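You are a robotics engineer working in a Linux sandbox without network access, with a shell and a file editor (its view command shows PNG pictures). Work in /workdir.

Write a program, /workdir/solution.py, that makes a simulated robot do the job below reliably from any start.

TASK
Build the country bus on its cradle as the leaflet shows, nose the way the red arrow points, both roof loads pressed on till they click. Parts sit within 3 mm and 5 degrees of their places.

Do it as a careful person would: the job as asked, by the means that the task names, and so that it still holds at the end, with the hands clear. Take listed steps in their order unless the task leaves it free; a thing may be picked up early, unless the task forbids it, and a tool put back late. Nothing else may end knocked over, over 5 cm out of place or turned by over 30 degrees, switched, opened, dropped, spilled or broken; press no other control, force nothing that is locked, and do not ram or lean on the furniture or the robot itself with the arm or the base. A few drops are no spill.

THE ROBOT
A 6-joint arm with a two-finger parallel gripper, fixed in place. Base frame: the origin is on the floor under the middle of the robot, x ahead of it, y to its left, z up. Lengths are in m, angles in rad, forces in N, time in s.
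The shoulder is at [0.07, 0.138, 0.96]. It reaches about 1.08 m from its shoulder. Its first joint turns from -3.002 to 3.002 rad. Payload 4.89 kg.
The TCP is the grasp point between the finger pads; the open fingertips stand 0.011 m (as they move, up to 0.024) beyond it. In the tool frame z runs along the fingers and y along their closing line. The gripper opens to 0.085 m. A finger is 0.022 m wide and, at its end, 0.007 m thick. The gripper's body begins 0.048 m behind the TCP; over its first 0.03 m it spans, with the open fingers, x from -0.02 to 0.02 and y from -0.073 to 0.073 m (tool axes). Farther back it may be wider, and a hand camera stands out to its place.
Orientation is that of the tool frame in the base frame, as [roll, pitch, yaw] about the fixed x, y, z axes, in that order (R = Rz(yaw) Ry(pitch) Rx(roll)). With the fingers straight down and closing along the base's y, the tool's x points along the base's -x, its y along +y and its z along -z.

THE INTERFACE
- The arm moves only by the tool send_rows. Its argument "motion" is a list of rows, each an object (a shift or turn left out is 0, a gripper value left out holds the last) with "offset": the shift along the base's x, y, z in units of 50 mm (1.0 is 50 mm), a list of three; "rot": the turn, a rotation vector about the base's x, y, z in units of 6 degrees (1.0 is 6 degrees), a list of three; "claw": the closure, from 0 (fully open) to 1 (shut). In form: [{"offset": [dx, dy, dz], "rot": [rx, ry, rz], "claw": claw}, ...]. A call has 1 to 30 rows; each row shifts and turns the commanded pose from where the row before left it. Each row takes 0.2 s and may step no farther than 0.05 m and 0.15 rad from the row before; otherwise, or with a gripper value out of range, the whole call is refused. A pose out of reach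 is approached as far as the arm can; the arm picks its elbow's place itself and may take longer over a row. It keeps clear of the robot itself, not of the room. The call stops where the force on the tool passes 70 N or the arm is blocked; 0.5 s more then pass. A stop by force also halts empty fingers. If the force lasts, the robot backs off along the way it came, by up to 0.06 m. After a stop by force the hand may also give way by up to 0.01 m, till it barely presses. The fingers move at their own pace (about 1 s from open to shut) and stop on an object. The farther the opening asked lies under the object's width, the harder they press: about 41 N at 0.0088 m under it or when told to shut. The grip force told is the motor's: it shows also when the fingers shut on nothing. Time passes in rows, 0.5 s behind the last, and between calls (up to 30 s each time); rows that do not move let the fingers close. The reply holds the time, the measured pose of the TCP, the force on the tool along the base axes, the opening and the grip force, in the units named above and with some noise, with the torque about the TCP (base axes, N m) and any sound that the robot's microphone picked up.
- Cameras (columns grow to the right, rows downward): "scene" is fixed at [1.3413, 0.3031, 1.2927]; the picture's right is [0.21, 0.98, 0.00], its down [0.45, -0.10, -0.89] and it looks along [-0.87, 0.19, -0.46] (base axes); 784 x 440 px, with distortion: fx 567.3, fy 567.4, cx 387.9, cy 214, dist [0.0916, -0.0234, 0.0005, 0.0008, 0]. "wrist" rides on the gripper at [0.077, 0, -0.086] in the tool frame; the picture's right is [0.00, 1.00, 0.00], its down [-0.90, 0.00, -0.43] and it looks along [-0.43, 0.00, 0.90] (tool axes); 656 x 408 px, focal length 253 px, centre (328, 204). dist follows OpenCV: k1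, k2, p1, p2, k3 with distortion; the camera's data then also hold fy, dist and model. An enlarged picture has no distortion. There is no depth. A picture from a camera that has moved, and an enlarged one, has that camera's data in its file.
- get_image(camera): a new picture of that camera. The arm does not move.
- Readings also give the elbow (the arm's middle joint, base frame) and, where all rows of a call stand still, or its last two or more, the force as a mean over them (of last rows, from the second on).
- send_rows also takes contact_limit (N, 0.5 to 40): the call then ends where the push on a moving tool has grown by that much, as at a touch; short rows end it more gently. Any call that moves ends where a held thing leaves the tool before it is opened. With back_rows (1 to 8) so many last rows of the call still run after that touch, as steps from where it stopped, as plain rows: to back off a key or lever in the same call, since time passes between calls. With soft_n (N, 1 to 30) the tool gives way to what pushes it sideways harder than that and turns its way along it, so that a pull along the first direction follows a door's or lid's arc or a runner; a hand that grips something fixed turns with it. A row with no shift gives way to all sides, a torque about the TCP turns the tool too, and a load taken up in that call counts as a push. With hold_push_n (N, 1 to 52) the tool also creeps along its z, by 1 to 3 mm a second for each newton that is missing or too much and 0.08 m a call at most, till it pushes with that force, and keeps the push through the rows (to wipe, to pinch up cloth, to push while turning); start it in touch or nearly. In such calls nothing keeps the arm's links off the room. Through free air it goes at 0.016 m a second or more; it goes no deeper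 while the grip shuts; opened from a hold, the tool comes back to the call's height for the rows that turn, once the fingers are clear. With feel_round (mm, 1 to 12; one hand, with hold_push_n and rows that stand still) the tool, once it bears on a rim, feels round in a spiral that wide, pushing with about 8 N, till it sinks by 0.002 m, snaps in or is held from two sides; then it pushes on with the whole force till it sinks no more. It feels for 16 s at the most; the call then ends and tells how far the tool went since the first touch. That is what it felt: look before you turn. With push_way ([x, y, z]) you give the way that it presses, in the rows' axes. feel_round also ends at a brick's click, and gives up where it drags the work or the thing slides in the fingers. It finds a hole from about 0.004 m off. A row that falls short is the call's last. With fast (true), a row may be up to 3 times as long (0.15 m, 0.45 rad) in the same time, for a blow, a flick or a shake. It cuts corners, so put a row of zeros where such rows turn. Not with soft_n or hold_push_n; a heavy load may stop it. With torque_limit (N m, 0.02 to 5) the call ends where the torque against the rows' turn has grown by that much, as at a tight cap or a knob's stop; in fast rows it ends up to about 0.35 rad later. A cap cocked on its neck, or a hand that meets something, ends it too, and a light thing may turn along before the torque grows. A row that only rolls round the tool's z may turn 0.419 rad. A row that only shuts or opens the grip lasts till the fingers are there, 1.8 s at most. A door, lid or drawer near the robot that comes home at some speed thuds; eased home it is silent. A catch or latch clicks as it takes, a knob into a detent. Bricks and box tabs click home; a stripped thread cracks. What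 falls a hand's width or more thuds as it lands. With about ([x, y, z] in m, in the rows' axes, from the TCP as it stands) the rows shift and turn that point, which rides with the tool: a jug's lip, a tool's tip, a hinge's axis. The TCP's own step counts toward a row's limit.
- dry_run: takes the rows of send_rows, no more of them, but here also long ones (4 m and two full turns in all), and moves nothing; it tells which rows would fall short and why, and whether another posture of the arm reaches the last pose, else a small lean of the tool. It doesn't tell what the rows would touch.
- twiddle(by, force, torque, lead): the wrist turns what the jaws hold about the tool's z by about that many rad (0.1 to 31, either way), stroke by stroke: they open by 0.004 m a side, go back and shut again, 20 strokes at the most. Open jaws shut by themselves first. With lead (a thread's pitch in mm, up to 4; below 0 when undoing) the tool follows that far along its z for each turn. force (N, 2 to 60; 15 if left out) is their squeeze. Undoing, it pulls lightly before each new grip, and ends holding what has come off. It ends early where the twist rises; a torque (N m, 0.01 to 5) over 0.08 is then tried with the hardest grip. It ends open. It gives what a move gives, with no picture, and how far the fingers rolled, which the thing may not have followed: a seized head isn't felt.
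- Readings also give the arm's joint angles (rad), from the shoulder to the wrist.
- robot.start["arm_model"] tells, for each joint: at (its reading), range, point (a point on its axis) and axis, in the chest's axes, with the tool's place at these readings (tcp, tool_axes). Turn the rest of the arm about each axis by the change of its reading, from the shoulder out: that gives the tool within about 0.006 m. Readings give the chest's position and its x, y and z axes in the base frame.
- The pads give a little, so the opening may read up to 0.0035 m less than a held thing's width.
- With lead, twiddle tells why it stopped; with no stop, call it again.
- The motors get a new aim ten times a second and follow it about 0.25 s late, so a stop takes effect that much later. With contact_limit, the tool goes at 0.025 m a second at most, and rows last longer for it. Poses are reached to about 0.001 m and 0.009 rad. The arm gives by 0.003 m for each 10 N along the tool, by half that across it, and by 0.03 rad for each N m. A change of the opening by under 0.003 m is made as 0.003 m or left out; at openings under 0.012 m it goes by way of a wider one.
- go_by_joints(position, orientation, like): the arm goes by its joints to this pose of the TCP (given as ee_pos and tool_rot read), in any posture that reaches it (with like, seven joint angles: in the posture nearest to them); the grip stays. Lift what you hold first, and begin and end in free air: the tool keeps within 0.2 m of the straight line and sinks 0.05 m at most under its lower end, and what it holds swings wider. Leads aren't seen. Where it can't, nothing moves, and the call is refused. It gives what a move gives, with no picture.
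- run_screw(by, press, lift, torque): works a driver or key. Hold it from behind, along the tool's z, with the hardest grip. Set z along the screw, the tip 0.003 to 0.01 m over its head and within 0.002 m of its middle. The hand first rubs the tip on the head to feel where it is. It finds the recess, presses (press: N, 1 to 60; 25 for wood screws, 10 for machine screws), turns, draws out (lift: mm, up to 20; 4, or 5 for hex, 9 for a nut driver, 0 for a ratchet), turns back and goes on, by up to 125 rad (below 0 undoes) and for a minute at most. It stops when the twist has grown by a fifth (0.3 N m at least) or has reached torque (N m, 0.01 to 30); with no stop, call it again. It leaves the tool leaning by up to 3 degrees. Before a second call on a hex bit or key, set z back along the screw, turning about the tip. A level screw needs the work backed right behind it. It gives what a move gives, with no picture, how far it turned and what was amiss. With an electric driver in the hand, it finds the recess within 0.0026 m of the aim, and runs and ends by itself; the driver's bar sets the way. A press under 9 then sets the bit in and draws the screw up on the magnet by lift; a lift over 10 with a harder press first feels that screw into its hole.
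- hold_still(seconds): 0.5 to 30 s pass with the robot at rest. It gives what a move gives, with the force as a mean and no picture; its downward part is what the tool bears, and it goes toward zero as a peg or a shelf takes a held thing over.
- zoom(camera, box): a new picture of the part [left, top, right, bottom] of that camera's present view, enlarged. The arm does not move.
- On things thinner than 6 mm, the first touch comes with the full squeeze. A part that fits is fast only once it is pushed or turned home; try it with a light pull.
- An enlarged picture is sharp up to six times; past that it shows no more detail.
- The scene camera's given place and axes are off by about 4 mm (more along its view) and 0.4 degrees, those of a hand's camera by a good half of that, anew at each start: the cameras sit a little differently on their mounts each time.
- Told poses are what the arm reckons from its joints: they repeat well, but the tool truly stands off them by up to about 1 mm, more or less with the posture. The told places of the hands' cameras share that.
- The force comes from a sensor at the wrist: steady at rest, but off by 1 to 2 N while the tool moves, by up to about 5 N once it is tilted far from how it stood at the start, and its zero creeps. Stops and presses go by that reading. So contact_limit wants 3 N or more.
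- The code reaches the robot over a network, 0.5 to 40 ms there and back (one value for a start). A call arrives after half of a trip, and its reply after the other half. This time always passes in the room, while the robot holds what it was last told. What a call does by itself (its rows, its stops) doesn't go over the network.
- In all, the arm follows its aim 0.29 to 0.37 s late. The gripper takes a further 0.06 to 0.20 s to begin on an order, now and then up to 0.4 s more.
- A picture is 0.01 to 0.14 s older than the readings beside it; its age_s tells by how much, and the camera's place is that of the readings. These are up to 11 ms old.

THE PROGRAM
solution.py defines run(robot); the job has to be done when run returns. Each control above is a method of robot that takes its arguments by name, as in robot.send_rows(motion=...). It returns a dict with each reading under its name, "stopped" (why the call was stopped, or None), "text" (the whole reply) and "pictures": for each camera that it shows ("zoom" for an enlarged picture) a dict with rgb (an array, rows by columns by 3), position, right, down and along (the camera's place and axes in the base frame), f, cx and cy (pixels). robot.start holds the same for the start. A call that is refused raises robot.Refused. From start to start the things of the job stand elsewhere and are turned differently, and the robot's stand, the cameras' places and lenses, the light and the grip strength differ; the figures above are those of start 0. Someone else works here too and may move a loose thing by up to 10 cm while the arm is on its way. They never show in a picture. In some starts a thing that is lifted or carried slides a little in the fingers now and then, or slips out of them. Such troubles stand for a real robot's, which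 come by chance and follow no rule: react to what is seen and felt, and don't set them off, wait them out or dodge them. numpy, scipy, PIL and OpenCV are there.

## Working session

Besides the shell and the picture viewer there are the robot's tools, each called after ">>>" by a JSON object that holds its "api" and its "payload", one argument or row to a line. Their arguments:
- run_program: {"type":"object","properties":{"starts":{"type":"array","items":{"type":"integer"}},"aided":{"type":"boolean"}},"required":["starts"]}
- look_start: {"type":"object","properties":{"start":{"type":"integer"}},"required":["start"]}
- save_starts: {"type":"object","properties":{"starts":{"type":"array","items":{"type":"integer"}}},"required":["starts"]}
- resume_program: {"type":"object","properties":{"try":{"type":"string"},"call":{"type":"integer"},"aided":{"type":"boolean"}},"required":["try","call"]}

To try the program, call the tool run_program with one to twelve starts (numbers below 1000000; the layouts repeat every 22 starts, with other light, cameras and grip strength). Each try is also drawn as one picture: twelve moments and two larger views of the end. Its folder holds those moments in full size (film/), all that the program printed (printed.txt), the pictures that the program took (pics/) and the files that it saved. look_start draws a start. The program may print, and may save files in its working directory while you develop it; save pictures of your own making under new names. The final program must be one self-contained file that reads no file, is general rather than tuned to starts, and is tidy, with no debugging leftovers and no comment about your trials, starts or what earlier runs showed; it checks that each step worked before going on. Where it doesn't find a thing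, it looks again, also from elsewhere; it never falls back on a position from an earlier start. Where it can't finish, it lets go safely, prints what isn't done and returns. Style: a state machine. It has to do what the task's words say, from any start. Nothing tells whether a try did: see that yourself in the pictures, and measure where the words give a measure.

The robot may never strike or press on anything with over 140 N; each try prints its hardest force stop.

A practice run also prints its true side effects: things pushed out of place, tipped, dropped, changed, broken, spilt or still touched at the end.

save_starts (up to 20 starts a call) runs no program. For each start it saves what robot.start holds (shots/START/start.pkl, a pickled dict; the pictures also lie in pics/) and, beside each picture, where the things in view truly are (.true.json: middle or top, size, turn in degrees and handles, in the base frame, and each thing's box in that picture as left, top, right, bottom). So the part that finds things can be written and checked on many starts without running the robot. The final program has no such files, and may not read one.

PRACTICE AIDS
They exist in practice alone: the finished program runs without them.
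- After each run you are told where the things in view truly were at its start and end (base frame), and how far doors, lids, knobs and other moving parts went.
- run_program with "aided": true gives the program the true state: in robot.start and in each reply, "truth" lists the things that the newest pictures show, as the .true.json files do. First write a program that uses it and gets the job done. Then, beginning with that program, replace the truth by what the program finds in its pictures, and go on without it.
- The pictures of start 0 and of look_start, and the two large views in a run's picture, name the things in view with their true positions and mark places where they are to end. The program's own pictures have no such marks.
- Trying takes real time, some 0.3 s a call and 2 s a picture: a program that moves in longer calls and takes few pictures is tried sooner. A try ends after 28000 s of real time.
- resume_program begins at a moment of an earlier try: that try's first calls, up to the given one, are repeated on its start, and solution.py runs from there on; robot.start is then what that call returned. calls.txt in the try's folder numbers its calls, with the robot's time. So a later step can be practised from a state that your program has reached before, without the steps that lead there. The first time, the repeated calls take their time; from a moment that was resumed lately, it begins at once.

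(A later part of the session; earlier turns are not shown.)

View /workdir/tmp/a.png

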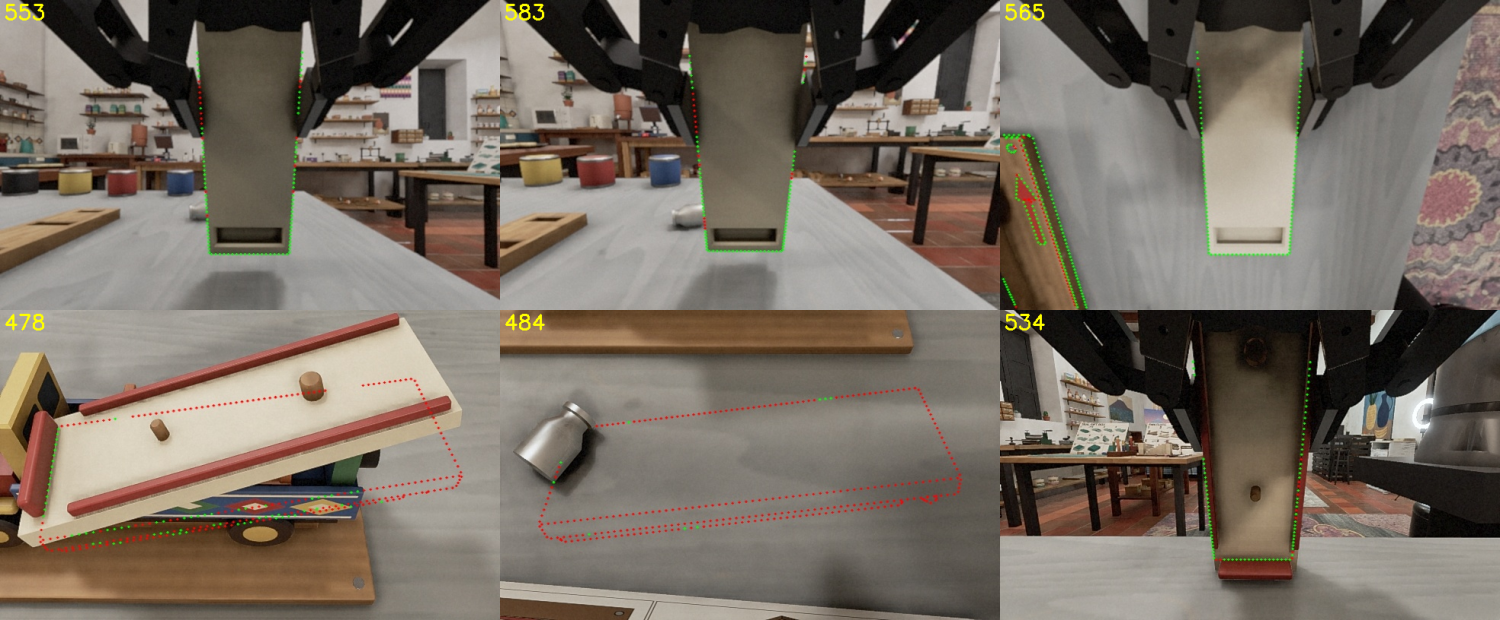

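```bash
cd /workdir && grep -A62 "forget roof" runs/019_start125/log.txt | grep -v "^align\|^carry" | cut -c1-140 | head -56; ls runs/019_start125/ov | grep roof | tr '\n' ' '; grep -B10 -A6 "plan bench -> make_room" runs/019_start125/log.txt | cut -c1-140
```

```text
[ 672.2 #467]   forget roof [348.7  574.23 935.99]
[ 674.1 #468] recover roof -> find cpu 0.0 
[ 690.4 #478]   inspect roof False q 0.49 [317.43 593.33 837.6 ] up [ 0.03 -0.   -1.  ] cpu 12.0
[ 706.9 #484]   inspect roof False q 0.42 [346.94 707.81 756.46] up [ 0.11  0.33 -0.94] cpu 0.6
[ 730.9 #494]   inspect roof False q 0.22 [289.88 580.68 859.16] up [ 0.03  0.   -1.  ] cpu 11.5
[ 755.5 #503]   inspect roof True q 0.48 [328.06 593.49 851.04] up [ 0.22 -0.05 -0.97] cpu 9.9
[ 755.5 #503]   track_down roof True lacks False cpu 51.1
[ 755.5 #503] find roof -> review cpu 51.1 
[ 775.2 #515]   review wheel set [-0.32 -0.68 -0.35 -0.12  0.   -0.03] q 0.47
[ 775.2 #515]   review wheel set [ 0.32  1.02 -0.58 -0.47  0.   -0.81] q 0.43
[ 775.2 #515]   review bumper [ 1.14 -0.42 -0.24 -1.02  2.39 -0.63] q 0.46
[ 775.2 #515]   review bonnet [ 0.38 -0.18 -0.41  0.08 -0.14 -0.14] q 0.71
[ 775.2 #515]   review body [ 0.41 -0.21  0.43  0.26  0.1  -0.12] q 0.40
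[ 775.2 #515]   review bench [ 0.94 -0.31  0.15  0.08 -0.15  1.07] q 0.40
[ 775.2 #515]   review bench [ 0.57 -0.43 -0.08 -0.15  0.12 -0.18] q 0.33
[ 775.2 #515]   review bench [ 0.58 -1.05 -0.26 -0.36  0.18  0.49] q 0.35
[ 775.2 #515]   review tail board [ 0.5   0.03 -0.41 -0.06  0.13  0.06] q 0.49
[ 775.2 #515]   review windscreen [ 0.88 -0.29 -0.16 -0.04  0.32 -0.03] q 0.59
[ 775.2 #515]   review spare wheel [ 0.39  0.07 -0.93  0.    0.47  0.34] q 0.89
[ 775.2 #515] review roof -> find cpu 2.0 
[ 788.0 #521]   inspect roof True q 0.45 [324.28 592.44 859.62] up [ 0.25  0.02 -0.97] cpu 8.1
[ 788.0 #521] plan roof -> pick cpu 9.0 w58 c0.1+0.7+1.7 lean 35>55 open 72 seat=False tip
[ 811.4 #527] pick roof -> carry cpu 0.1 opening 58.0 of 58.0
[ 823.5 #531]   held q 0.31 [-2.23  0.91  2.64 -0.06  0.4   0.07] slip [0. 0. 0.] cpu 1.4
[ 826.8 #534]   held q 0.17 [-2.44  1.11  2.57 -0.1   0.62  0.2 ] slip [0. 0. 0.] cpu 1.4
[ 826.8 #534] align TROUBLE the roof does not show in the fingers
[ 830.0 #535] recover roof -> carry cpu 0.0 
[ 831.7 #538]   held q 0.27 [-2.46  0.76  2.45  0.05  0.72  0.12] slip [0. 0. 0.] cpu 1.4
[ 835.0 #541]   held q 0.14 [-2.65  0.84  2.33  0.04  0.9   0.22] slip [0. 0. 0.] cpu 1.5
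[ 835.0 #541] align TROUBLE the roof does not show in the fingers
[ 838.2 #542] recover roof -> carry cpu 0.0 
[ 839.9 #545]   held q 0.24 [-2.74  1.03  2.29  0.05  0.78  0.18] slip [0. 0. 0.] cpu 1.4
[ 843.2 #548]   held q 0.14 [-2.8   0.84  2.14  0.02  1.08  0.28] slip [0. 0. 0.] cpu 1.4
[ 843.2 #548] align TROUBLE the roof does not show in the fingers
[ 846.3 #549] recover roof -> divert cpu 0.0 
[ 846.3 #549] divert roof -> carry cpu 0.6 
[ 858.8 #553]   held q 0.79 [-9.07  0.21 11.3  -0.24  2.19  0.35] slip [-0.1   0.04  0.01] cpu 0.4
[ 860.6 #556]   held q 0.79 [-9.1  -0.06 11.47 -0.26  2.44  0.34] slip [-0.08  0.03  0.01] cpu 0.2
[ 862.6 #557] insert roof -> release cpu 0.0 [ 0.19  0.02 -2.65 -0.07  0.13 -0.36]
[ 865.8 #559] release roof -> find cpu 0.0 
[ 869.1 #562]   inspect roof True q 0.81 [470.48 312.85 753.21] up [0.   0.01 1.  ] cpu 0.6
[ 869.1 #562] plan roof -> pick cpu 0.3 w58 c0.8+0.2+0.0 lean 0>0 open 72 seat=True
[ 878.1 #568] pick roof -> carry cpu 0.1 opening 58.0 of 58.0
[ 883.7 #571]   held q 0.75 [-0.06 -0.4  -0.05 -0.13  0.2  -0.07] slip [-0.04 -0.01  0.04] cpu 0.6
[ 886.5 #574]   held q 0.75 [-0.27 -0.55 -0.01 -0.12  0.22 -0.02] slip [-0.06  0.   -0.01] cpu 0.6
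[ 889.3 #575]    stop: row 7: touch 5.0 F [0.3 0.4 0.3] w 0.058 
[ 889.3 #575] insert roof -> release cpu 0.0 [ 0.31  0.03 -0.15  0.08 -0.36 -0.05]
[ 892.5 #579] verify roof -> accept cpu 0.3 [ 0.34 -0.03 -0.13 -0.17 -0.2  -0.  ] q 0.83
The roof is in place.
[ 898.1 #582]   inspect sack True q 0.74 [655.82 405.95 757.77] up [0. 0. 1.] cpu 0.5
[ 898.1 #582] plan sack -> pick cpu 1.8 w36 c0.2+0.1+0.0 lean 0>0 open 50 seat=True
[ 917.5 #589] pick sack -> carry cpu 0.2 opening 33.2 of 36.0
[ 924.2 #592]   held q 0.75 [-0.44  0.01 -0.26 -0.02  0.09  0.  ] slip [-0.09  0.02 -0.14] cpu 0.6
[ 926.8 #595]   held q 0.77 [-0.47  0.15 -0.15  0.03  0.04 -0.  ] slip [-0.13 -0.02 -0.05] cpu 0.6
[ 929.7 #596]    stop: row 9: touch 5.0 F [ 0.1  0.2 -1.1] w 0.0332 ['heard: snap']
[ 929.7 #596] insert sack -> release cpu 0.0 [ 0.21 -0.08  0.37 -0.02 -0.05 -0.  ]
0459_insp_roof.jpg 0478_insp_roof.jpg 0484_insp_roof.jpg 0494_insp_roof.jpg 0503_insp_roof.jpg 0521_insp_roof.jpg 0531_held_roof.jpg 0534_held_roof.jpg 0538_held_roof.jpg 0541_held_roof.jpg 0545_held_roof.jpg 0548_held_roof.jpg 0553_held_roof.jpg 0556_held_roof.jpg 0562_insp_roof.jpg 0571_held_roof.jpg 0574_held_roof.jpg 0579_ver_roof.jpg [ 400.6 #307]   inspect bench True q 0.80 [485.83 299.6  760.53] up [ 0. -0.  1.] cpu 0.5
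[ 400.6 #307] plan bench -> pick cpu 0.1 w6 c0.2+0.0+0.0 lean 0>0 open 20 seat=True
[ 411.2 #313] pick bench -> carry cpu 0.1 opening 6.0 of 5.6
[ 414.7 #315]    stop: injected: the held thing left the tool None F [0.2 0.1 0.2] w 0.0 
[ 414.7 #315] carry TROUBLE the arm stopped: injected: the held thing left the tool
carry: the arm stopped: injected: the held thing left the tool
[ 414.7 #315]   forget bench [482.9  316.9  873.08]
[ 416.6 #316] recover bench -> find cpu 0.0 
[ 418.9 #319]   track_down bench False lacks False cpu 0.4
[ 424.5 #322]   inspect bench True q 0.76 [620.11 778.1  762.31] up [-0.   -0.01  1.  ] cpu 0.5
[ 424.5 #322] plan bench -> make_room cpu 4.7 
[ 424.5 #322] make_room bench -> drag cpu 0.0 
[ 440.1 #326]    stop: row 9: touch 5.0 F [0.4 0.4 0.6] w 0.0 
[ 444.6 #328] drag bench -> find cpu 0.1 
[ 451.5 #334]   inspect bench True q 0.78 [622.43 772.27 763.1 ] up [-0. -0.  1.] cpu 1.0
[ 451.5 #334] plan bench -> pick cpu 0.9 w46 c1.7+2.1+1.0 lean 40>40 open 55 seat=True
[ 462.3 #340] pick bench -> carry cpu 0.1 opening 46.0 of 46.0
```

```bash
cd /workdir && ls && wc -l src/*.py && cat build.sh
```

```text
__pycache__
build.sh
dev.py
pics
runs
shots
solution.py
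src
start0
tmp
   321 src/10_geometry.py
   193 src/20_models.py
    39 src/25_hand.py
   275 src/30_vision.py
   261 src/35_finder.py
    28 src/37_stereo.py
   166 src/40_arm.py
   338 src/50_planner.py
   138 src/60_world.py
   286 src/70_eyes.py
   466 src/80_job.py
  2511 total
#!/bin/bash
# usage: build.sh [extra.py]  -> solution.py from src/*.py (+ an extra dev file)
cd /workdir
cat src/[0-9]*.py > solution.py
if [ -n "$1" ]; then printf '\n\n' >> solution.py; cat "$1" >> solution.py; fi
python3 -m py_compile solution.py && wc -l solution.py
```

```bash
cd /workdir && cat src/35_finder.py
```

```text
# ---------------------------------------------------------------- recognising things

# The spans of hue (degrees), saturation and value that each paint shows beside the table's grey.
PAINTS = {
    "red": ((-1, 9), (0.38, 1), (0.2, 9)),
    "orange": ((15, 21.3), (0.38, 1), (0.2, 9)),
    "wood": ((24, 30), (0.36, 0.75), (0.15, 9)),
    "tan": ((26.5, 34), (0.24, 0.5), (0.2, 9)),
    "yellow": ((33, 46), (0.42, 1), (0.2, 9)),
    "green": ((70, 150), (0.16, 0.7), (0.12, 9)),
    "blue": ((215, 232), (0.26, 1), (0.12, 9)),
    "cream": ((28, 50), (0.1, 0.32), (0.6, 9)),
    "silver": (None, (-1, 0.13), (0.4, 9)),
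    "mirrored wood": ((18, 38), (0.05, 0.25), (0.4, 1.15)),
    "table": (None, (-1, 0.04), (0.6, 1.2)),
}


def within(values, span, soft):
    return np.clip(1 + np.minimum(values - span[0], span[1] - values) / soft, 0, 1)


def likeness(tints, colour):
    """How well the pixels' tints fit a paint, from 0 to 1."""
    hue, saturation, value = np.moveaxis(tints, -1, 0)
    if colour == "any":
        return np.ones_like(value)
    if colour == "black":
        return within(value, (-1, 0.5), 0.25) * within(saturation * value, (-1, 0.08), 0.07)
    hues, saturations, values = PAINTS[colour]
    like = within(saturation, saturations, 0.02 + 0.2 * abs(saturations[0]) if hues else 0.06) * within(value, values, 0.15)
    if colour == "silver":
        return np.maximum(like, 0.85 * likeness(tints, "mirrored wood"))
    return like * within((hue + 60) % 360 - 60, hues, 2.5 + 0.8 / np.maximum(value, 0.1)) if hues else like


def explained(picture, bodies):
    """How far each pixel is accounted for by the hand or by one of the bodies."""
    share = np.zeros(picture.rgb.shape[:2], np.float32)
    for body in bodies:
        for colour in set(body.model.colours) - {"any"}:
            where = picture.silhouette([s for s in body.model.solids + body.model.marks if s.colour == colour], body.T)
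            share[where] = np.maximum(share[where], likeness(picture.tints()[where], colour))
    share = cv2.morphologyEx(share, cv2.MORPH_CLOSE, np.ones((5, 5), np.uint8))
    for hand in picture.shot.hand:
        share[picture.silhouette(hand.model.solids, hand.T)] = 1
    return share


def leads(picture, kind, free, level):
    """Places over the level where the picture has an unexplained patch of the kind's colours."""
    tints, model, found = picture.tints(), kind.model, []
    level += 15 * MM
    pixel = picture.project(picture.on_level(picture.centre, level))[1] / picture.f
    sigma = 0.5 * model.radius / pixel
    shrink = max(1, int(sigma / 4))
    for rank, colour in enumerate(kind.keys):
        like = likeness(tints, colour)
        if colour == "silver":
            value = (100 * tints[..., 2]).clip(0, 255).astype(np.uint8)
            like = like * within(np.abs(value - cv2.medianBlur(value, 21).astype(np.float32)), (30, 999), 18)
        small = cv2.resize((like * free).astype(np.float32), None, fx=1 / shrink, fy=1 / shrink, interpolation=cv2.INTER_AREA)
        density = cv2.GaussianBlur(small, (0, 0), sigma / shrink)
        expected = model.area * (model.skin_colours == colour).mean() / 5 / (3 * np.pi * (sigma * pixel) ** 2)
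        peaks = (density >= ndimage.maximum_filter(density, 2 * int(sigma / shrink) + 1)) & (density > 0.12 * expected)
        for v, u in np.argwhere(peaks):
            oddness = abs(np.log(density[v, u] / expected)) + rank
            found.append((oddness, picture.on_level(np.array([u + 0.5, v + 0.5]) * shrink, level)))
    return [place for oddness, place in sorted(found, key=lambda lead: lead[0]) if oddness < 2.5]


def facing_skin(picture, body, others, most):
    """Some of the body's skin points that the picture shows: points, colours and seen areas."""
    model = body.model
    facing = (unit(apply(inverse(body.T), picture.camera()[:3, 3]) - model.skin) * model.skin_normals).sum(1)
    which = np.flatnonzero(facing > 0.15)
    every = max(1.0, len(which) / most)
    which = which[np.argsort(which * 0.618034 % 1)[:most]]
    points = apply(body.T, model.skin[which])
    seen = in_sight(picture, points, [body] + [b for b in others if b is not body])
    return points[seen], model.skin_colours[which[seen]], facing[which[seen]] * every * (1.5 * model.step) ** 2


def colour_support(pictures, body, others, expected=False):
    """How well the pictures show the body's colours, and the share of its skin that they see.

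    Silver mirrors what is near it, so on a body that is expected to be there it may take any colour.
    """
    right, total = np.zeros((2, len(body.model.colours)))
    for picture in pictures:
        points, colours, areas = facing_skin(picture, body, others, 600)
        pixels = picture.project(points)[0].astype(int)
        tints = picture.tints()[pixels[:, 1], pixels[:, 0]]
        for k, colour in enumerate(body.model.colours):
            if colour != "any":
                least = 0.75 if expected and colour == "silver" else 0.0
                right[k] += likeness(tints[colours == colour], colour).clip(least) @ areas[colours == colour]
                total[k] += areas[colours == colour].sum()
    weights = (total + 20 * MM ** 2) ** -0.3
    return float(right @ weights / (total @ weights + 1e-12)), total.sum() / body.model.area


def quality(pictures, body, others, expected=False):
    """How well the pictures bear the body out, from 0 to 1, by its edges, its colours and its room."""
    colours, seen = colour_support(pictures, body, others, expected)
    if seen < 1 / 60:
        return 0.0
    clash = max((body.share_in(other) for other in others if other is not body), default=0.0)
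    return edge_support(pictures, body, others) * colours * np.interp(clash - 0.15 * expected, [0.03, 0.07, 0.4], [1, 0.6, 0])


class Scanner:
    """Slides a kind's outline and colours over a coarse copy of a picture."""
    SLANTS, EDGE_WORTH = 8, 3 * MM

    def __init__(self, picture, kind, place, others):
        self.kind, self.pixel = kind, max(0.9 * MM, kind.model.radius / 60)
        self.full, self.others = picture, others
        fine = picture.project(place)[1] / picture.f
        self.picture = picture.reduced(max(1.0, self.pixel / fine))
        self.pixel = max(self.pixel, fine)
        tints, free = self.picture.tints(), 1 - explained(self.picture, others)
        plain = likeness(tints, "table")
        layers = []
        for colour in kind.model.colours:
            like = likeness(tints, colour)
            layers.append(free * (like * (2 - plain) - 1) - 0.2 * (1 - free))
        gx, gy = self.picture.slopes()
        for angle in np.arange(self.SLANTS) * np.pi / self.SLANTS:
            c, s = np.cos(angle), np.sin(angle)
            response = np.maximum(np.linalg.norm(gx * c + gy * s, axis=2) - np.linalg.norm(gy * c - gx * s, axis=2), 0)
            layers.append(cv2.GaussianBlur(response ** 2 / (response ** 2 + 0.03 ** 2), (0, 0), 0.8) * 2 - 0.5)
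        self.pad = int(kind.model.radius / self.pixel) + 30
        self.layers = np.pad(np.array(layers, np.float32), [(0, 0), (self.pad,) * 2, (self.pad,) * 2])

    def template(self, body):
        picture = self.picture
        points, colours, areas = facing_skin(picture, body, (), 130)
        edges, normals, rim = visible_edges(picture, body, (), 150)
        slants = np.round(np.arctan2(normals[:, 1], normals[:, 0]) / np.pi * self.SLANTS).astype(int) % self.SLANTS
        length = max(1.0, len(body.model.edge_rows) / 2 / 150) * body.model.step
        pixels, depth = picture.project(np.vstack([points, edges]))
        return (pixels, np.r_[np.searchsorted(body.model.colours, colours), len(body.model.colours) + slants],
                np.r_[areas, np.where(rim, 1.0, 0.5) * length * self.EDGE_WORTH] / depth ** 2)

    def slide(self, T, reach, stride):
        """The best score of the pose within reach on its level, and the pose that has it."""
        body = Body(self.kind, T)
        pixels, layers, weights = self.template(body)
        steps = np.arange(-(reach / self.pixel // stride), reach / self.pixel // stride + 1).astype(int) * stride
        shifts = np.array(list(itertools.product(steps, steps)))
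        _, height, width = self.layers.shape
        at = np.floor(pixels).astype(int) + self.pad
        spots = (layers * height * width + at @ [1, width])[:, None] + shifts @ [1, width]
        scores = weights @ self.layers.take(spots, mode="clip")
        middle = body.middle()
        there = self.picture.on_level(self.picture.project(middle)[0] + shifts[np.argmax(scores)], middle[2])
        return scores.max(), shifted(T, there - middle)

    def search(self, poses, reach, step, keep=4):
        """The best few distinct poses near the given ones, which are a step of yaw apart."""
        stride = 2 if reach < 14 * self.pixel else 3
        best = []
        for _, T in sorted((self.slide(T, reach, stride) for T in poses), key=lambda item: -item[0]):
            if all(apart(self.kind, T, other)[1] > min(2.5 * step, 37 * DEG) for other in best):
                best.append(T)
            if len(best) == 2 * keep:
                break
        finer = [max((self.slide(spun(self.kind, T, share * step), 3.1 * self.pixel, 1)
                      for share in (-0.5, -0.25, 0, 0.25, 0.5)), key=lambda item: item[0]) for T in best]
        return sorted(finer, key=lambda item: -item[0])[:keep]

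    def bodies(self, found, give):
        """The better of the scored poses as bodies that are fitted to the full picture."""
        bodies = [Body(self.kind, T) for score, T in found if score > max(0.0, 0.7 * found[0][0])]
        for body in bodies:
            fit([self.full], {body: give}, others=self.others, reach=2 * self.pixel)
            body.quality = quality([self.full], body, self.others)
        return bodies


def spun(kind, T, angle, axis=Z):
    """The pose turned about an axis through the thing's middle."""
    middle = apply(T, kind.model.centre)
    return pose(middle) @ pose(R=turn(axis * angle)) @ pose(-middle) @ T


def apart(kind, A, B):
    """The distance and the angle between two poses of a thing, its symmetries aside."""
    A = kind.twin_near(A, B)
    return norm(apply(A, kind.model.centre) - apply(B, kind.model.centre)), norm(difference(A, B)[3:])


def resting_poses(kind, place, level, step):
    """The kind in each of its rests and at each step of yaw, with its middle over the place."""
    for rest in kind.rests:
        middle = apply(rest, kind.model.centre) * [1, 1, 0]
        T = shifted(rest, np.r_[place[:2], level] - middle)
        for angle in np.arange(0, 2 * np.pi - 1e-6, step):
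            if angle and apart(kind, spun(kind, T, angle), T)[1] < 0.4 * step:
                break
            yield spun(kind, T, angle)


def tipping_axes(T):
    """Four level axes, along and across a thing that lies at T."""
    along = unit(T[:3, np.argmin(np.abs(T[2, :3]))] * [1, 1, 0])
    return [along, -along, np.cross(Z, along), np.cross(along, Z)]


def tipped(kind, T, angle, axis):
    """The thing tipped up out of its rest T, on one of its edges."""
    before, T = apply(T, kind.model.corners), spun(kind, T, angle, axis)
    after = apply(T, kind.model.corners)
    low = np.argmin(after[:, 2])
    return shifted(T, np.r_[before[low, :2], before[:, 2].min()] - after[low])


def leaning_poses(kind, place, level):
    """The kind tipped out of its rests in all directions, with its middle over the place."""
    for rest in resting_poses(kind, place, level, 30 * DEG):
        for axis, angle in itertools.product(tipping_axes(rest), (20, 40)):
            T = tipped(kind, rest, angle * DEG, axis)
            if apart(kind, T, rest)[1] > 10 * DEG:
                yield shifted(T, (place - apply(T, kind.model.centre)) * [1, 1, 0])


def brinks(kind, rest):
    """Poses on an edge from which the thing falls into that rest, each with the height of the fall."""
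    weight = kind.model.skin.mean(0)
    for axis in tipping_axes(rest):
        poses = [tipped(kind, rest, angle * DEG, axis) for angle in range(0, 91, 5)]
        heights = np.array([apply(T, weight)[2] for T in poses])
        steepest = np.argmax(np.r_[np.diff(heights), 0] <= 0.02 * MM) - 2
        for k in {steepest, 2 * steepest // 3}:
            if k > 1:
                yield poses[k], heights[k] - heights[0]


FREE = leeway(4 * MM, 8 * DEG)
ON_LEVEL = leeway([4 * MM, 4 * MM, 0.4 * MM], [0.5 * DEG, 0.5 * DEG, 8 * DEG])


def recognise(picture, kind, place, levels, others, give=ON_LEVEL):
    """Likely bodies of the kind that rest on one of the levels near the place."""
    step = (15 if kind.model.radius < 60 * MM else 7.5) * DEG
    scanner = Scanner(picture, kind, place, others)
    pixel = picture.project(place)[0]
    poses = [T for level in levels for T in resting_poses(kind, picture.on_level(pixel, level + 15 * MM), level, step)]
    found = scanner.search(poses, 8 * MM + 0.4 * kind.model.radius, step)
    return scanner.bodies(found, give)


def recognise_leaning(picture, kind, place, levels, others):
    """The like for a thing that leans on something."""
    scanner = Scanner(picture, kind, place, others)
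    pixel = picture.project(place)[0]
    poses = [T for level in levels for T in leaning_poses(kind, picture.on_level(pixel, level + 15 * MM), level)]
    return scanner.bodies(scanner.search(poses, 8 * MM + 0.4 * kind.model.radius, 30 * DEG, 6), FREE)
```

```bash
cd /workdir && cat src/70_eyes.py
```

```text
# ---------------------------------------------------------------- looking

SURE, LIKELY, DOUBTFUL = 0.5, 0.36, 0.22
TABLE_HEIGHTS = np.arange(0.55, 0.95, 0.025)
SURVEY_STATIONS = [(0.36, -0.16), (0.03, -0.16), (-0.3, -0.16), (-0.3, 0.14), (0.03, 0.14), (0.36, 0.14)]
UPRIGHT = leeway(20 * MM, [0.05 * DEG, 0.05 * DEG, 5 * DEG])
IN_SEAT = leeway([0.7 * MM, 0.7 * MM, 0.25 * MM], 0.6 * DEG)
ARM_ERROR = leeway(0.2 * MM, 0.04 * DEG)


def in_fingers(tool, slide, swing):
    """The leeway of a thing that can slide and swing between the pads."""
    return leeway([slide, 0.5 * MM, slide], [0.4 * DEG, swing, 0.4 * DEG], tool)


def slants(R, slope, ways=(X, Y, -X, -Y)):
    """Directions of sight that go down at that slope, along the given ways in the axes R."""
    return [unit(slope * unit(R[:3, :3] @ way * [1, 1, 0]) - Z) for way in ways]


def open_views(body, others, ways):
    """Those directions of sight from which the others hide least of the body."""
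    skin, normals, shares = apply(body.T, body.model.skin[::5]), body.model.skin_normals[::5] @ body.T[:3, :3].T, []
    for way in ways:
        points = skin[normals @ way < 0]
        hidden = [hidden_by(other.model.solids, other.T, body.middle() - 0.2 * way, points) for other in others
                  if norm(other.middle() - body.middle()) < other.model.radius + 0.15]
        shares.append(1 - np.mean(np.any(hidden, 0)))
    return [way for way, share in zip(ways, shares) if share >= 0.8 * max(shares)]


def best_of(bodies):
    return max(bodies, key=lambda body: body.quality, default=Body(CRADLE, np.eye(4)))


def cradle_in(picture, enlarge=None):
    """The likeliest cradle in a picture, at any table height."""
    found = []
    for place in leads(picture, CRADLE, 1 - explained(picture, ()), TABLE_HEIGHTS.mean())[:6]:
        if norm(place[:2]) < 1.3:
            closer = enlarge(picture, place[None], 1.5 * CRADLE.model.radius) if enlarge else picture
            found += recognise(closer, CRADLE, place, TABLE_HEIGHTS, (), UPRIGHT)
    return best_of(found)


class Eyes:
    """Takes the hand's camera where it is needed, and keeps the world's bodies true to its pictures."""

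    def __init__(self, arm, world):
        self.arm, self.world, self.hunches, self.last_look = arm, world, [], None

    def look_at(self, target, distance, wanted=(-Z,), size=None, **options):
        arm, obstacles = self.arm, self.world.obstacles()
        T = viewpoint(obstacles, arm.T, arm.opening, target, distance, wanted, size or distance, **options)
        path = transit(obstacles, arm.T, T, arm.opening)
        with contextlib.suppress(NoWay):
            arm.go(path)
        return arm.picture()

    def locate_cradle(self):
        """Looks down from high up: where the fixed camera has the cradle, and else all round the robot."""
        arm, chain = self.arm, self.arm.chain
        high = chain.base[2] + 0.25
        arm.go([shifted(arm.T, Z * (high - arm.T[2, 3]))])
        for sweep in np.array([0, 50, 100, 150, -50, -100, -150]) * DEG:
            hint, places = cradle_in(arm.scene_picture()), [chain.base + 0.6 * turn(Z * sweep) @ X]
            for place in ([hint.middle()] if hint.quality > DOUBTFUL else []) + places:
                out = (place - chain.base) * [1, 1, 0]
                at = chain.base + unit(out) * np.clip(norm(out), 0.45, 0.7)
                arm.go(chain.arc(arm.T, pose(np.r_[at[:2], high], turn(Z * np.arctan2(out[1], out[0])) @ DOWN)))
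                cradle = cradle_in(arm.picture(), arm.enlarge)
                if cradle.quality > LIKELY:
                    return cradle
        return None

    def calibrate(self, distance):
        """Measures the cradle, and the camera's place on the hand, from four sides."""
        cradle, pictures = self.world.cradle, []
        for way in slants(cradle.T, 0.5):
            wide = self.look_at(cradle.middle(), distance, [way], 0.05)
            pictures.append(self.arm.enlarge(wide, cradle.cloud(), 15 * MM))
        for reach in (8 * MM, 2 * MM):
            fit(pictures, {cradle: UPRIGHT}, others=self.world.bodies, reach=reach, slip=leeway(0.3 * MM, 0.03 * DEG),
                mount=leeway(4 * MM, 0.3 * DEG))
        rivals = [cradle, Body(CRADLE, spun(CRADLE, cradle.T, np.pi))]
        for rival in rivals:
            rival.quality = quality(pictures, rival, self.world.others(cradle))
        cradle.T = best_of(rivals).T
        if best_of(rivals).quality < LIKELY:
            raise Trouble("the cradle is not clear in the pictures")

    def survey(self):
        """Maps the table round the cradle from pairs of pictures, and recognises what lies there."""
        arm, world = self.arm, self.world
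        for station in SURVEY_STATIONS:
            first = self.look_at(apply(world.cradle.T, np.r_[station, 0]), 0.425, lengthwise=world.cradle.T[:3, 0])
            aside = arm.T[:3, :2] @ [20 * MM, 35 * MM] * [1, 1, 0]
            arm.go([max((shifted(arm.T, s * aside) for s in (-1, 1)), key=lambda T: arm.chain.solve(T)[1])])
            second = arm.picture()
            world.add_relief(stereo_points(first, second, world.table))
            self.search(second, [RACK] + KIT)

    def search(self, wide, kinds, leaning=False):
        """Follows the picture's leads to the missing things of these kinds."""
        world, eye, tall = self.world, wide.camera()[:3, 3], self.world.tall_clutter()
        for kind in filter(world.lacks, kinds):
            for seat in world.open_seats(kind):
                colours, seen = colour_support([wide], seat, world.bodies)
                if colours > 0.5 and seen > 0.05:
                    picture = self.arm.enlarge(wide, seat.cloud(), 15 * MM)
                    fit([picture], {seat: FREE}, others=world.bodies, reach=3 * MM)
                    seat.quality = quality([picture], seat, world.bodies, True)
                    self.note(seat)
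            places = [place for place in leads(wide, kind, 1 - explained(wide, world.bodies), world.table)
                      if world.in_work_area(place) and norm(place - eye) < 1.6 * (eye[2] - world.table)
                      and in_sight(wide, place + 0.7 * kind.model.radius * np.array([X, Y, -X, -Y]), ()).sum() > 2
                      and tall.query(np.linspace(eye, place, 60))[0].min() > 13 * MM]
            for place in places[:kind.count + 3]:
                if world.lacks(kind):
                    picture = self.arm.enlarge(wide, place[None], 1.4 * kind.model.radius + 12 * MM)
                    levels = world.levels(place, eye)
                    body = best_of(recognise(picture, kind, place, levels, world.bodies))
                    if leaning and body.quality < SURE:
                        body = best_of([body] + recognise_leaning(picture, kind, place, levels[:3], world.bodies))
                    self.note(body)

    def is_new(self, body):
        """Whether a body of that kind is missing, and this is none of the known ones."""
        return self.world.lacks(body.kind) and not any(body.cuts(other) for other in self.world.bodies if other.kind is body.kind)

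    def note(self, body):
        """Takes a sure sighting as a fact and a doubtful one as a hunch."""
        if body.quality > SURE and self.is_new(body):
            self.world.add(body)
        elif body.quality > DOUBTFUL:
            self.hunches.append(body)

    def follow_hunches(self, kind):
        """Takes a close look at the likeliest of the doubtful sightings of that kind."""
        hunches = sorted((body for body in self.hunches if body.kind is kind), key=lambda body: -body.quality)
        self.hunches = [body for body in self.hunches if body.kind is not kind]
        for _ in range(3):
            hunches = list(filter(self.is_new, hunches))
            if hunches:
                body = hunches[0]
                hunches = [other for other in hunches if norm(other.middle() - body.middle()) > 20 * MM]
                if self.inspect(body) and (body.quality > SURE or self.world.tall_clutter().query(body.middle())[0] > 40 * MM):
                    self.world.add(body)

    def track_down(self, kind, everywhere):
        """Looks for the missing things of a kind: near where one was lost, and then all over."""
        world, views = self.world, []
        if kind in world.lost:
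            place = np.r_[world.lost.pop(kind)[:2], world.table]
            views += [(place, 0.3, -Z)] + [(place, 0.3, way) for way in slants(world.cradle.T, 0.6, (Y, X, -X))]
        for way in [-Z] + slants(world.cradle.T, 0.5, (Y, X, -X)) if everywhere else ():
            views += [(apply(world.cradle.T, np.r_[station, 0]), 0.36, way) for station in SURVEY_STATIONS]
        self.follow_hunches(kind)
        for count, (place, distance, way) in enumerate(views):
            if world.lacks(kind):
                with contextlib.suppress(NoWay):
                    self.search(self.look_at(place, distance, [way]), [kind], leaning=count > 0)
                    self.follow_hunches(kind)

    def inspect(self, body):
        """Takes a close look at a body and corrects its pose; tells whether it is there.

        A body that does not show well as lying flat gets a second look from another side.
        """
        kind, world, pictures = body.kind, self.world, []
        others, rivals = world.others(body), [Body(kind, body.T)]
        rivals += [seat for seat in world.open_seats(kind) if norm(seat.middle() - body.middle()) < kind.model.radius + 10 * MM]
        wanted = slants(body.T, 0.7, kind.telling) if kind.telling else slants(world.cradle.T, 0.5)
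        for give, enough in ((ON_LEVEL, 0.62), (FREE, LIKELY)):
            try:
                self.last_look = self.look_at(body.middle(), 0.17 + 0.8 * kind.model.radius,
                                              open_views(body, others, wanted), kind.model.radius + 10 * MM)
            except NoWay:
                break
            pictures.append(self.arm.enlarge(self.last_look, body.cloud(), 20 * MM))
            levels = world.levels(body.middle(), self.last_look.camera()[:3, 3], body)
            rivals += recognise(pictures[-1], kind, body.middle(), levels, others)
            if give is FREE and best_of(rivals).quality < SURE:
                rivals += recognise_leaning(pictures[-1], kind, body.middle(), levels[:3], others)
            for rival in rivals:
                fit(pictures, {rival: give}, others=others, reach=2 * MM if give is ON_LEVEL else 4 * MM)
                sunk = rival.cloud()[:, 2].min() < world.table - 4 * MM
                rival.quality = quality(pictures, rival, others, body in world.bodies) * (0.6 if sunk else 1)
            best = best_of(rivals)
            if best.quality > enough and (give is FREE or self.lies_flat(best, levels)):
                body.T, body.quality = best.T, best.quality
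                return True
            if colour_support(pictures, best, others)[0] < 0.35:
                break
            sight = unit(body.middle() - self.last_look.camera()[:3, 3])
            wanted = [way for way in slants(world.cradle.T, 0.6, [T[:3, 0] for T in turns(Z, 8)])
                      if np.cos(55 * DEG) < way @ sight < np.cos(30 * DEG)] or wanted
        return False

    def confirm(self, body):
        """Inspects a loose body; one that is not there is looked for round about. Tells whether it was there."""
        there = self.inspect(body)
        if not there:
            self.world.forget(body)
            self.track_down(body.kind, everywhere=False)
        return there

    @staticmethod
    def lies_flat(body, levels):
        """Whether the body is in one of its rests on one of the levels."""
        ups = np.array([rest[2, :3] @ body.kind.twins[:, :3, :3] for rest in body.kind.rests]).reshape(-1, 3)
        upright = (ups @ body.T[2, :3]).max() > np.cos((8 if len(body.kind.twins) >= ROUND else 2) * DEG)
        return upright and np.abs(np.array(levels) - body.cloud()[:, 2].min()).min() < 1.5 * MM

    def missed(self):
        """The loose bodies that the last close look should have shown, and did not."""
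        world, eye, clutter = self.world, self.last_look.camera()[:3, 3], cKDTree(self.world.clutter())
        near = [body for body in world.loose() if norm(body.middle() - eye) < 0.4
                and clutter.query(np.linspace(eye, body.middle(), 40))[0].min() > 15 * MM + body.model.radius / 2]
        supports = {body: colour_support([self.last_look], body, world.bodies) for body in near}
        return [body for body, (colours, seen) in supports.items() if seen > 0.12 and colours < 0.3]

    def register(self, pictures, without=None, give=IN_SEAT):
        """Sets the pictures' standpoints by the cradle; returns the built parts' poses as they show."""
        world = self.world
        copies = {body: Body(body.kind, body.T) for body in world.built[1:] if body is not without}
        rest = [body for body in world.bodies if body not in copies]
        fit(pictures, dict.fromkeys(copies.values(), give), [world.cradle], rest, 1.5 * MM, ARM_ERROR)
        return {body: copy.T for body, copy in copies.items()}

    def look_from_here(self, body):
        """A picture from where the arm stands, its part that shows the body, and the built parts' poses."""
        wide = self.arm.picture()
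        picture = self.arm.enlarge(wide, body.cloud(), 18 * MM)
        return wide, picture, self.register([wide, picture], body)

    def measure(self, body):
        """Fits a body that has just been put in its seat."""
        picture = self.look_from_here(body)[1]
        fit([picture], {body: leeway(0.7 * MM, DEG)}, others=self.world.bodies, reach=2 * MM)
        body.quality = quality([picture], body, self.world.bodies, True)

    def measure_held(self, body, gripped, slides):
        """Fits the body in the fingers, from where it was last seen and from where it was gripped.

        It may have slid in one of the given directions; any other shift or a swing has to show much better.
        """
        tool, others = self.arm.T, self.world.others(body)
        wide, picture, built = self.look_from_here(body)

        def rival(start, oddness, view=picture):
            moved, loosely = Body(body.kind, start), oddness > 0.1
            give = in_fingers(tool, 3 * MM, 6 * DEG) if loosely else in_fingers(tool, 0.4 * MM, 0.6 * DEG)
            fit([view], {moved: give}, others=others, reach=(3.5 if loosely else 1.5) * MM)
            moved.quality = quality([view], moved, others, True)
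            strayed = 0.0 if loosely else norm(moved.middle() - apply(start, body.model.centre))
            return moved.quality - oddness - 0.04 * strayed / MM, moved

        rivals = [rival(gripped, 0.0), rival(body.T, 0.03)]
        rivals += [rival(shifted(gripped, way * length * MM), 0.03) for way in slides for length in (2, 3.5, 5, 7, 9, 12, 15)]
        if max(merit for merit, _ in rivals) < 0.65:
            rivals += [rival(shifted(gripped, (tool @ T)[:3, 0] * length * MM), 0.12) for T in turns(Y, 8) for length in (4, 9)]
        for view, swings in ((picture, (5, 13)), (wide, (25, 40, 60, 85))):
            if max(merit for merit, _ in rivals) < LIKELY:
                swung = [tool @ pose(R=turn(side * Y * swing * DEG)) @ inverse(tool) @ gripped for swing in swings for side in (-1, 1)]
                rivals += [rival(shifted(T, slides[-1] * length * MM), 0.2, view) for T in swung for length in (0, 7)]
        best = max(rivals, key=lambda item: item[0])[1]
        body.T, body.quality = best.T, best.quality
        return built

    def look_over_bus(self):
        """Looks at the bus from several sides; returns each built part that is in sight, with how it shows."""
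        world, pictures, shown = self.world, [], []
        middle, cloud = apply(world.cradle.T, 70 * MM * Z), np.vstack([body.cloud() for body in world.built])
        side = Y * np.sign(world.cradle.T[:3, 1] @ (middle - self.arm.chain.base))
        for way in slants(world.cradle.T, 1.4, [X]) + slants(world.cradle.T, 1.0, (side + X, side, side - X)):
            with contextlib.suppress(NoWay):
                pictures.append(self.arm.enlarge(self.look_at(middle, 0.27, [way], 0.14), cloud, 5 * MM))
        for body, T in self.register(pictures, give=leeway(1.5 * MM, 2 * DEG)).items():
            sight = Body(body.kind, T)
            sight.quality = quality(pictures, sight, world.others(body), True)
            if colour_support(pictures, sight, world.others(body))[1] > 0.1:
                shown.append((body, sight))
        return shown
```

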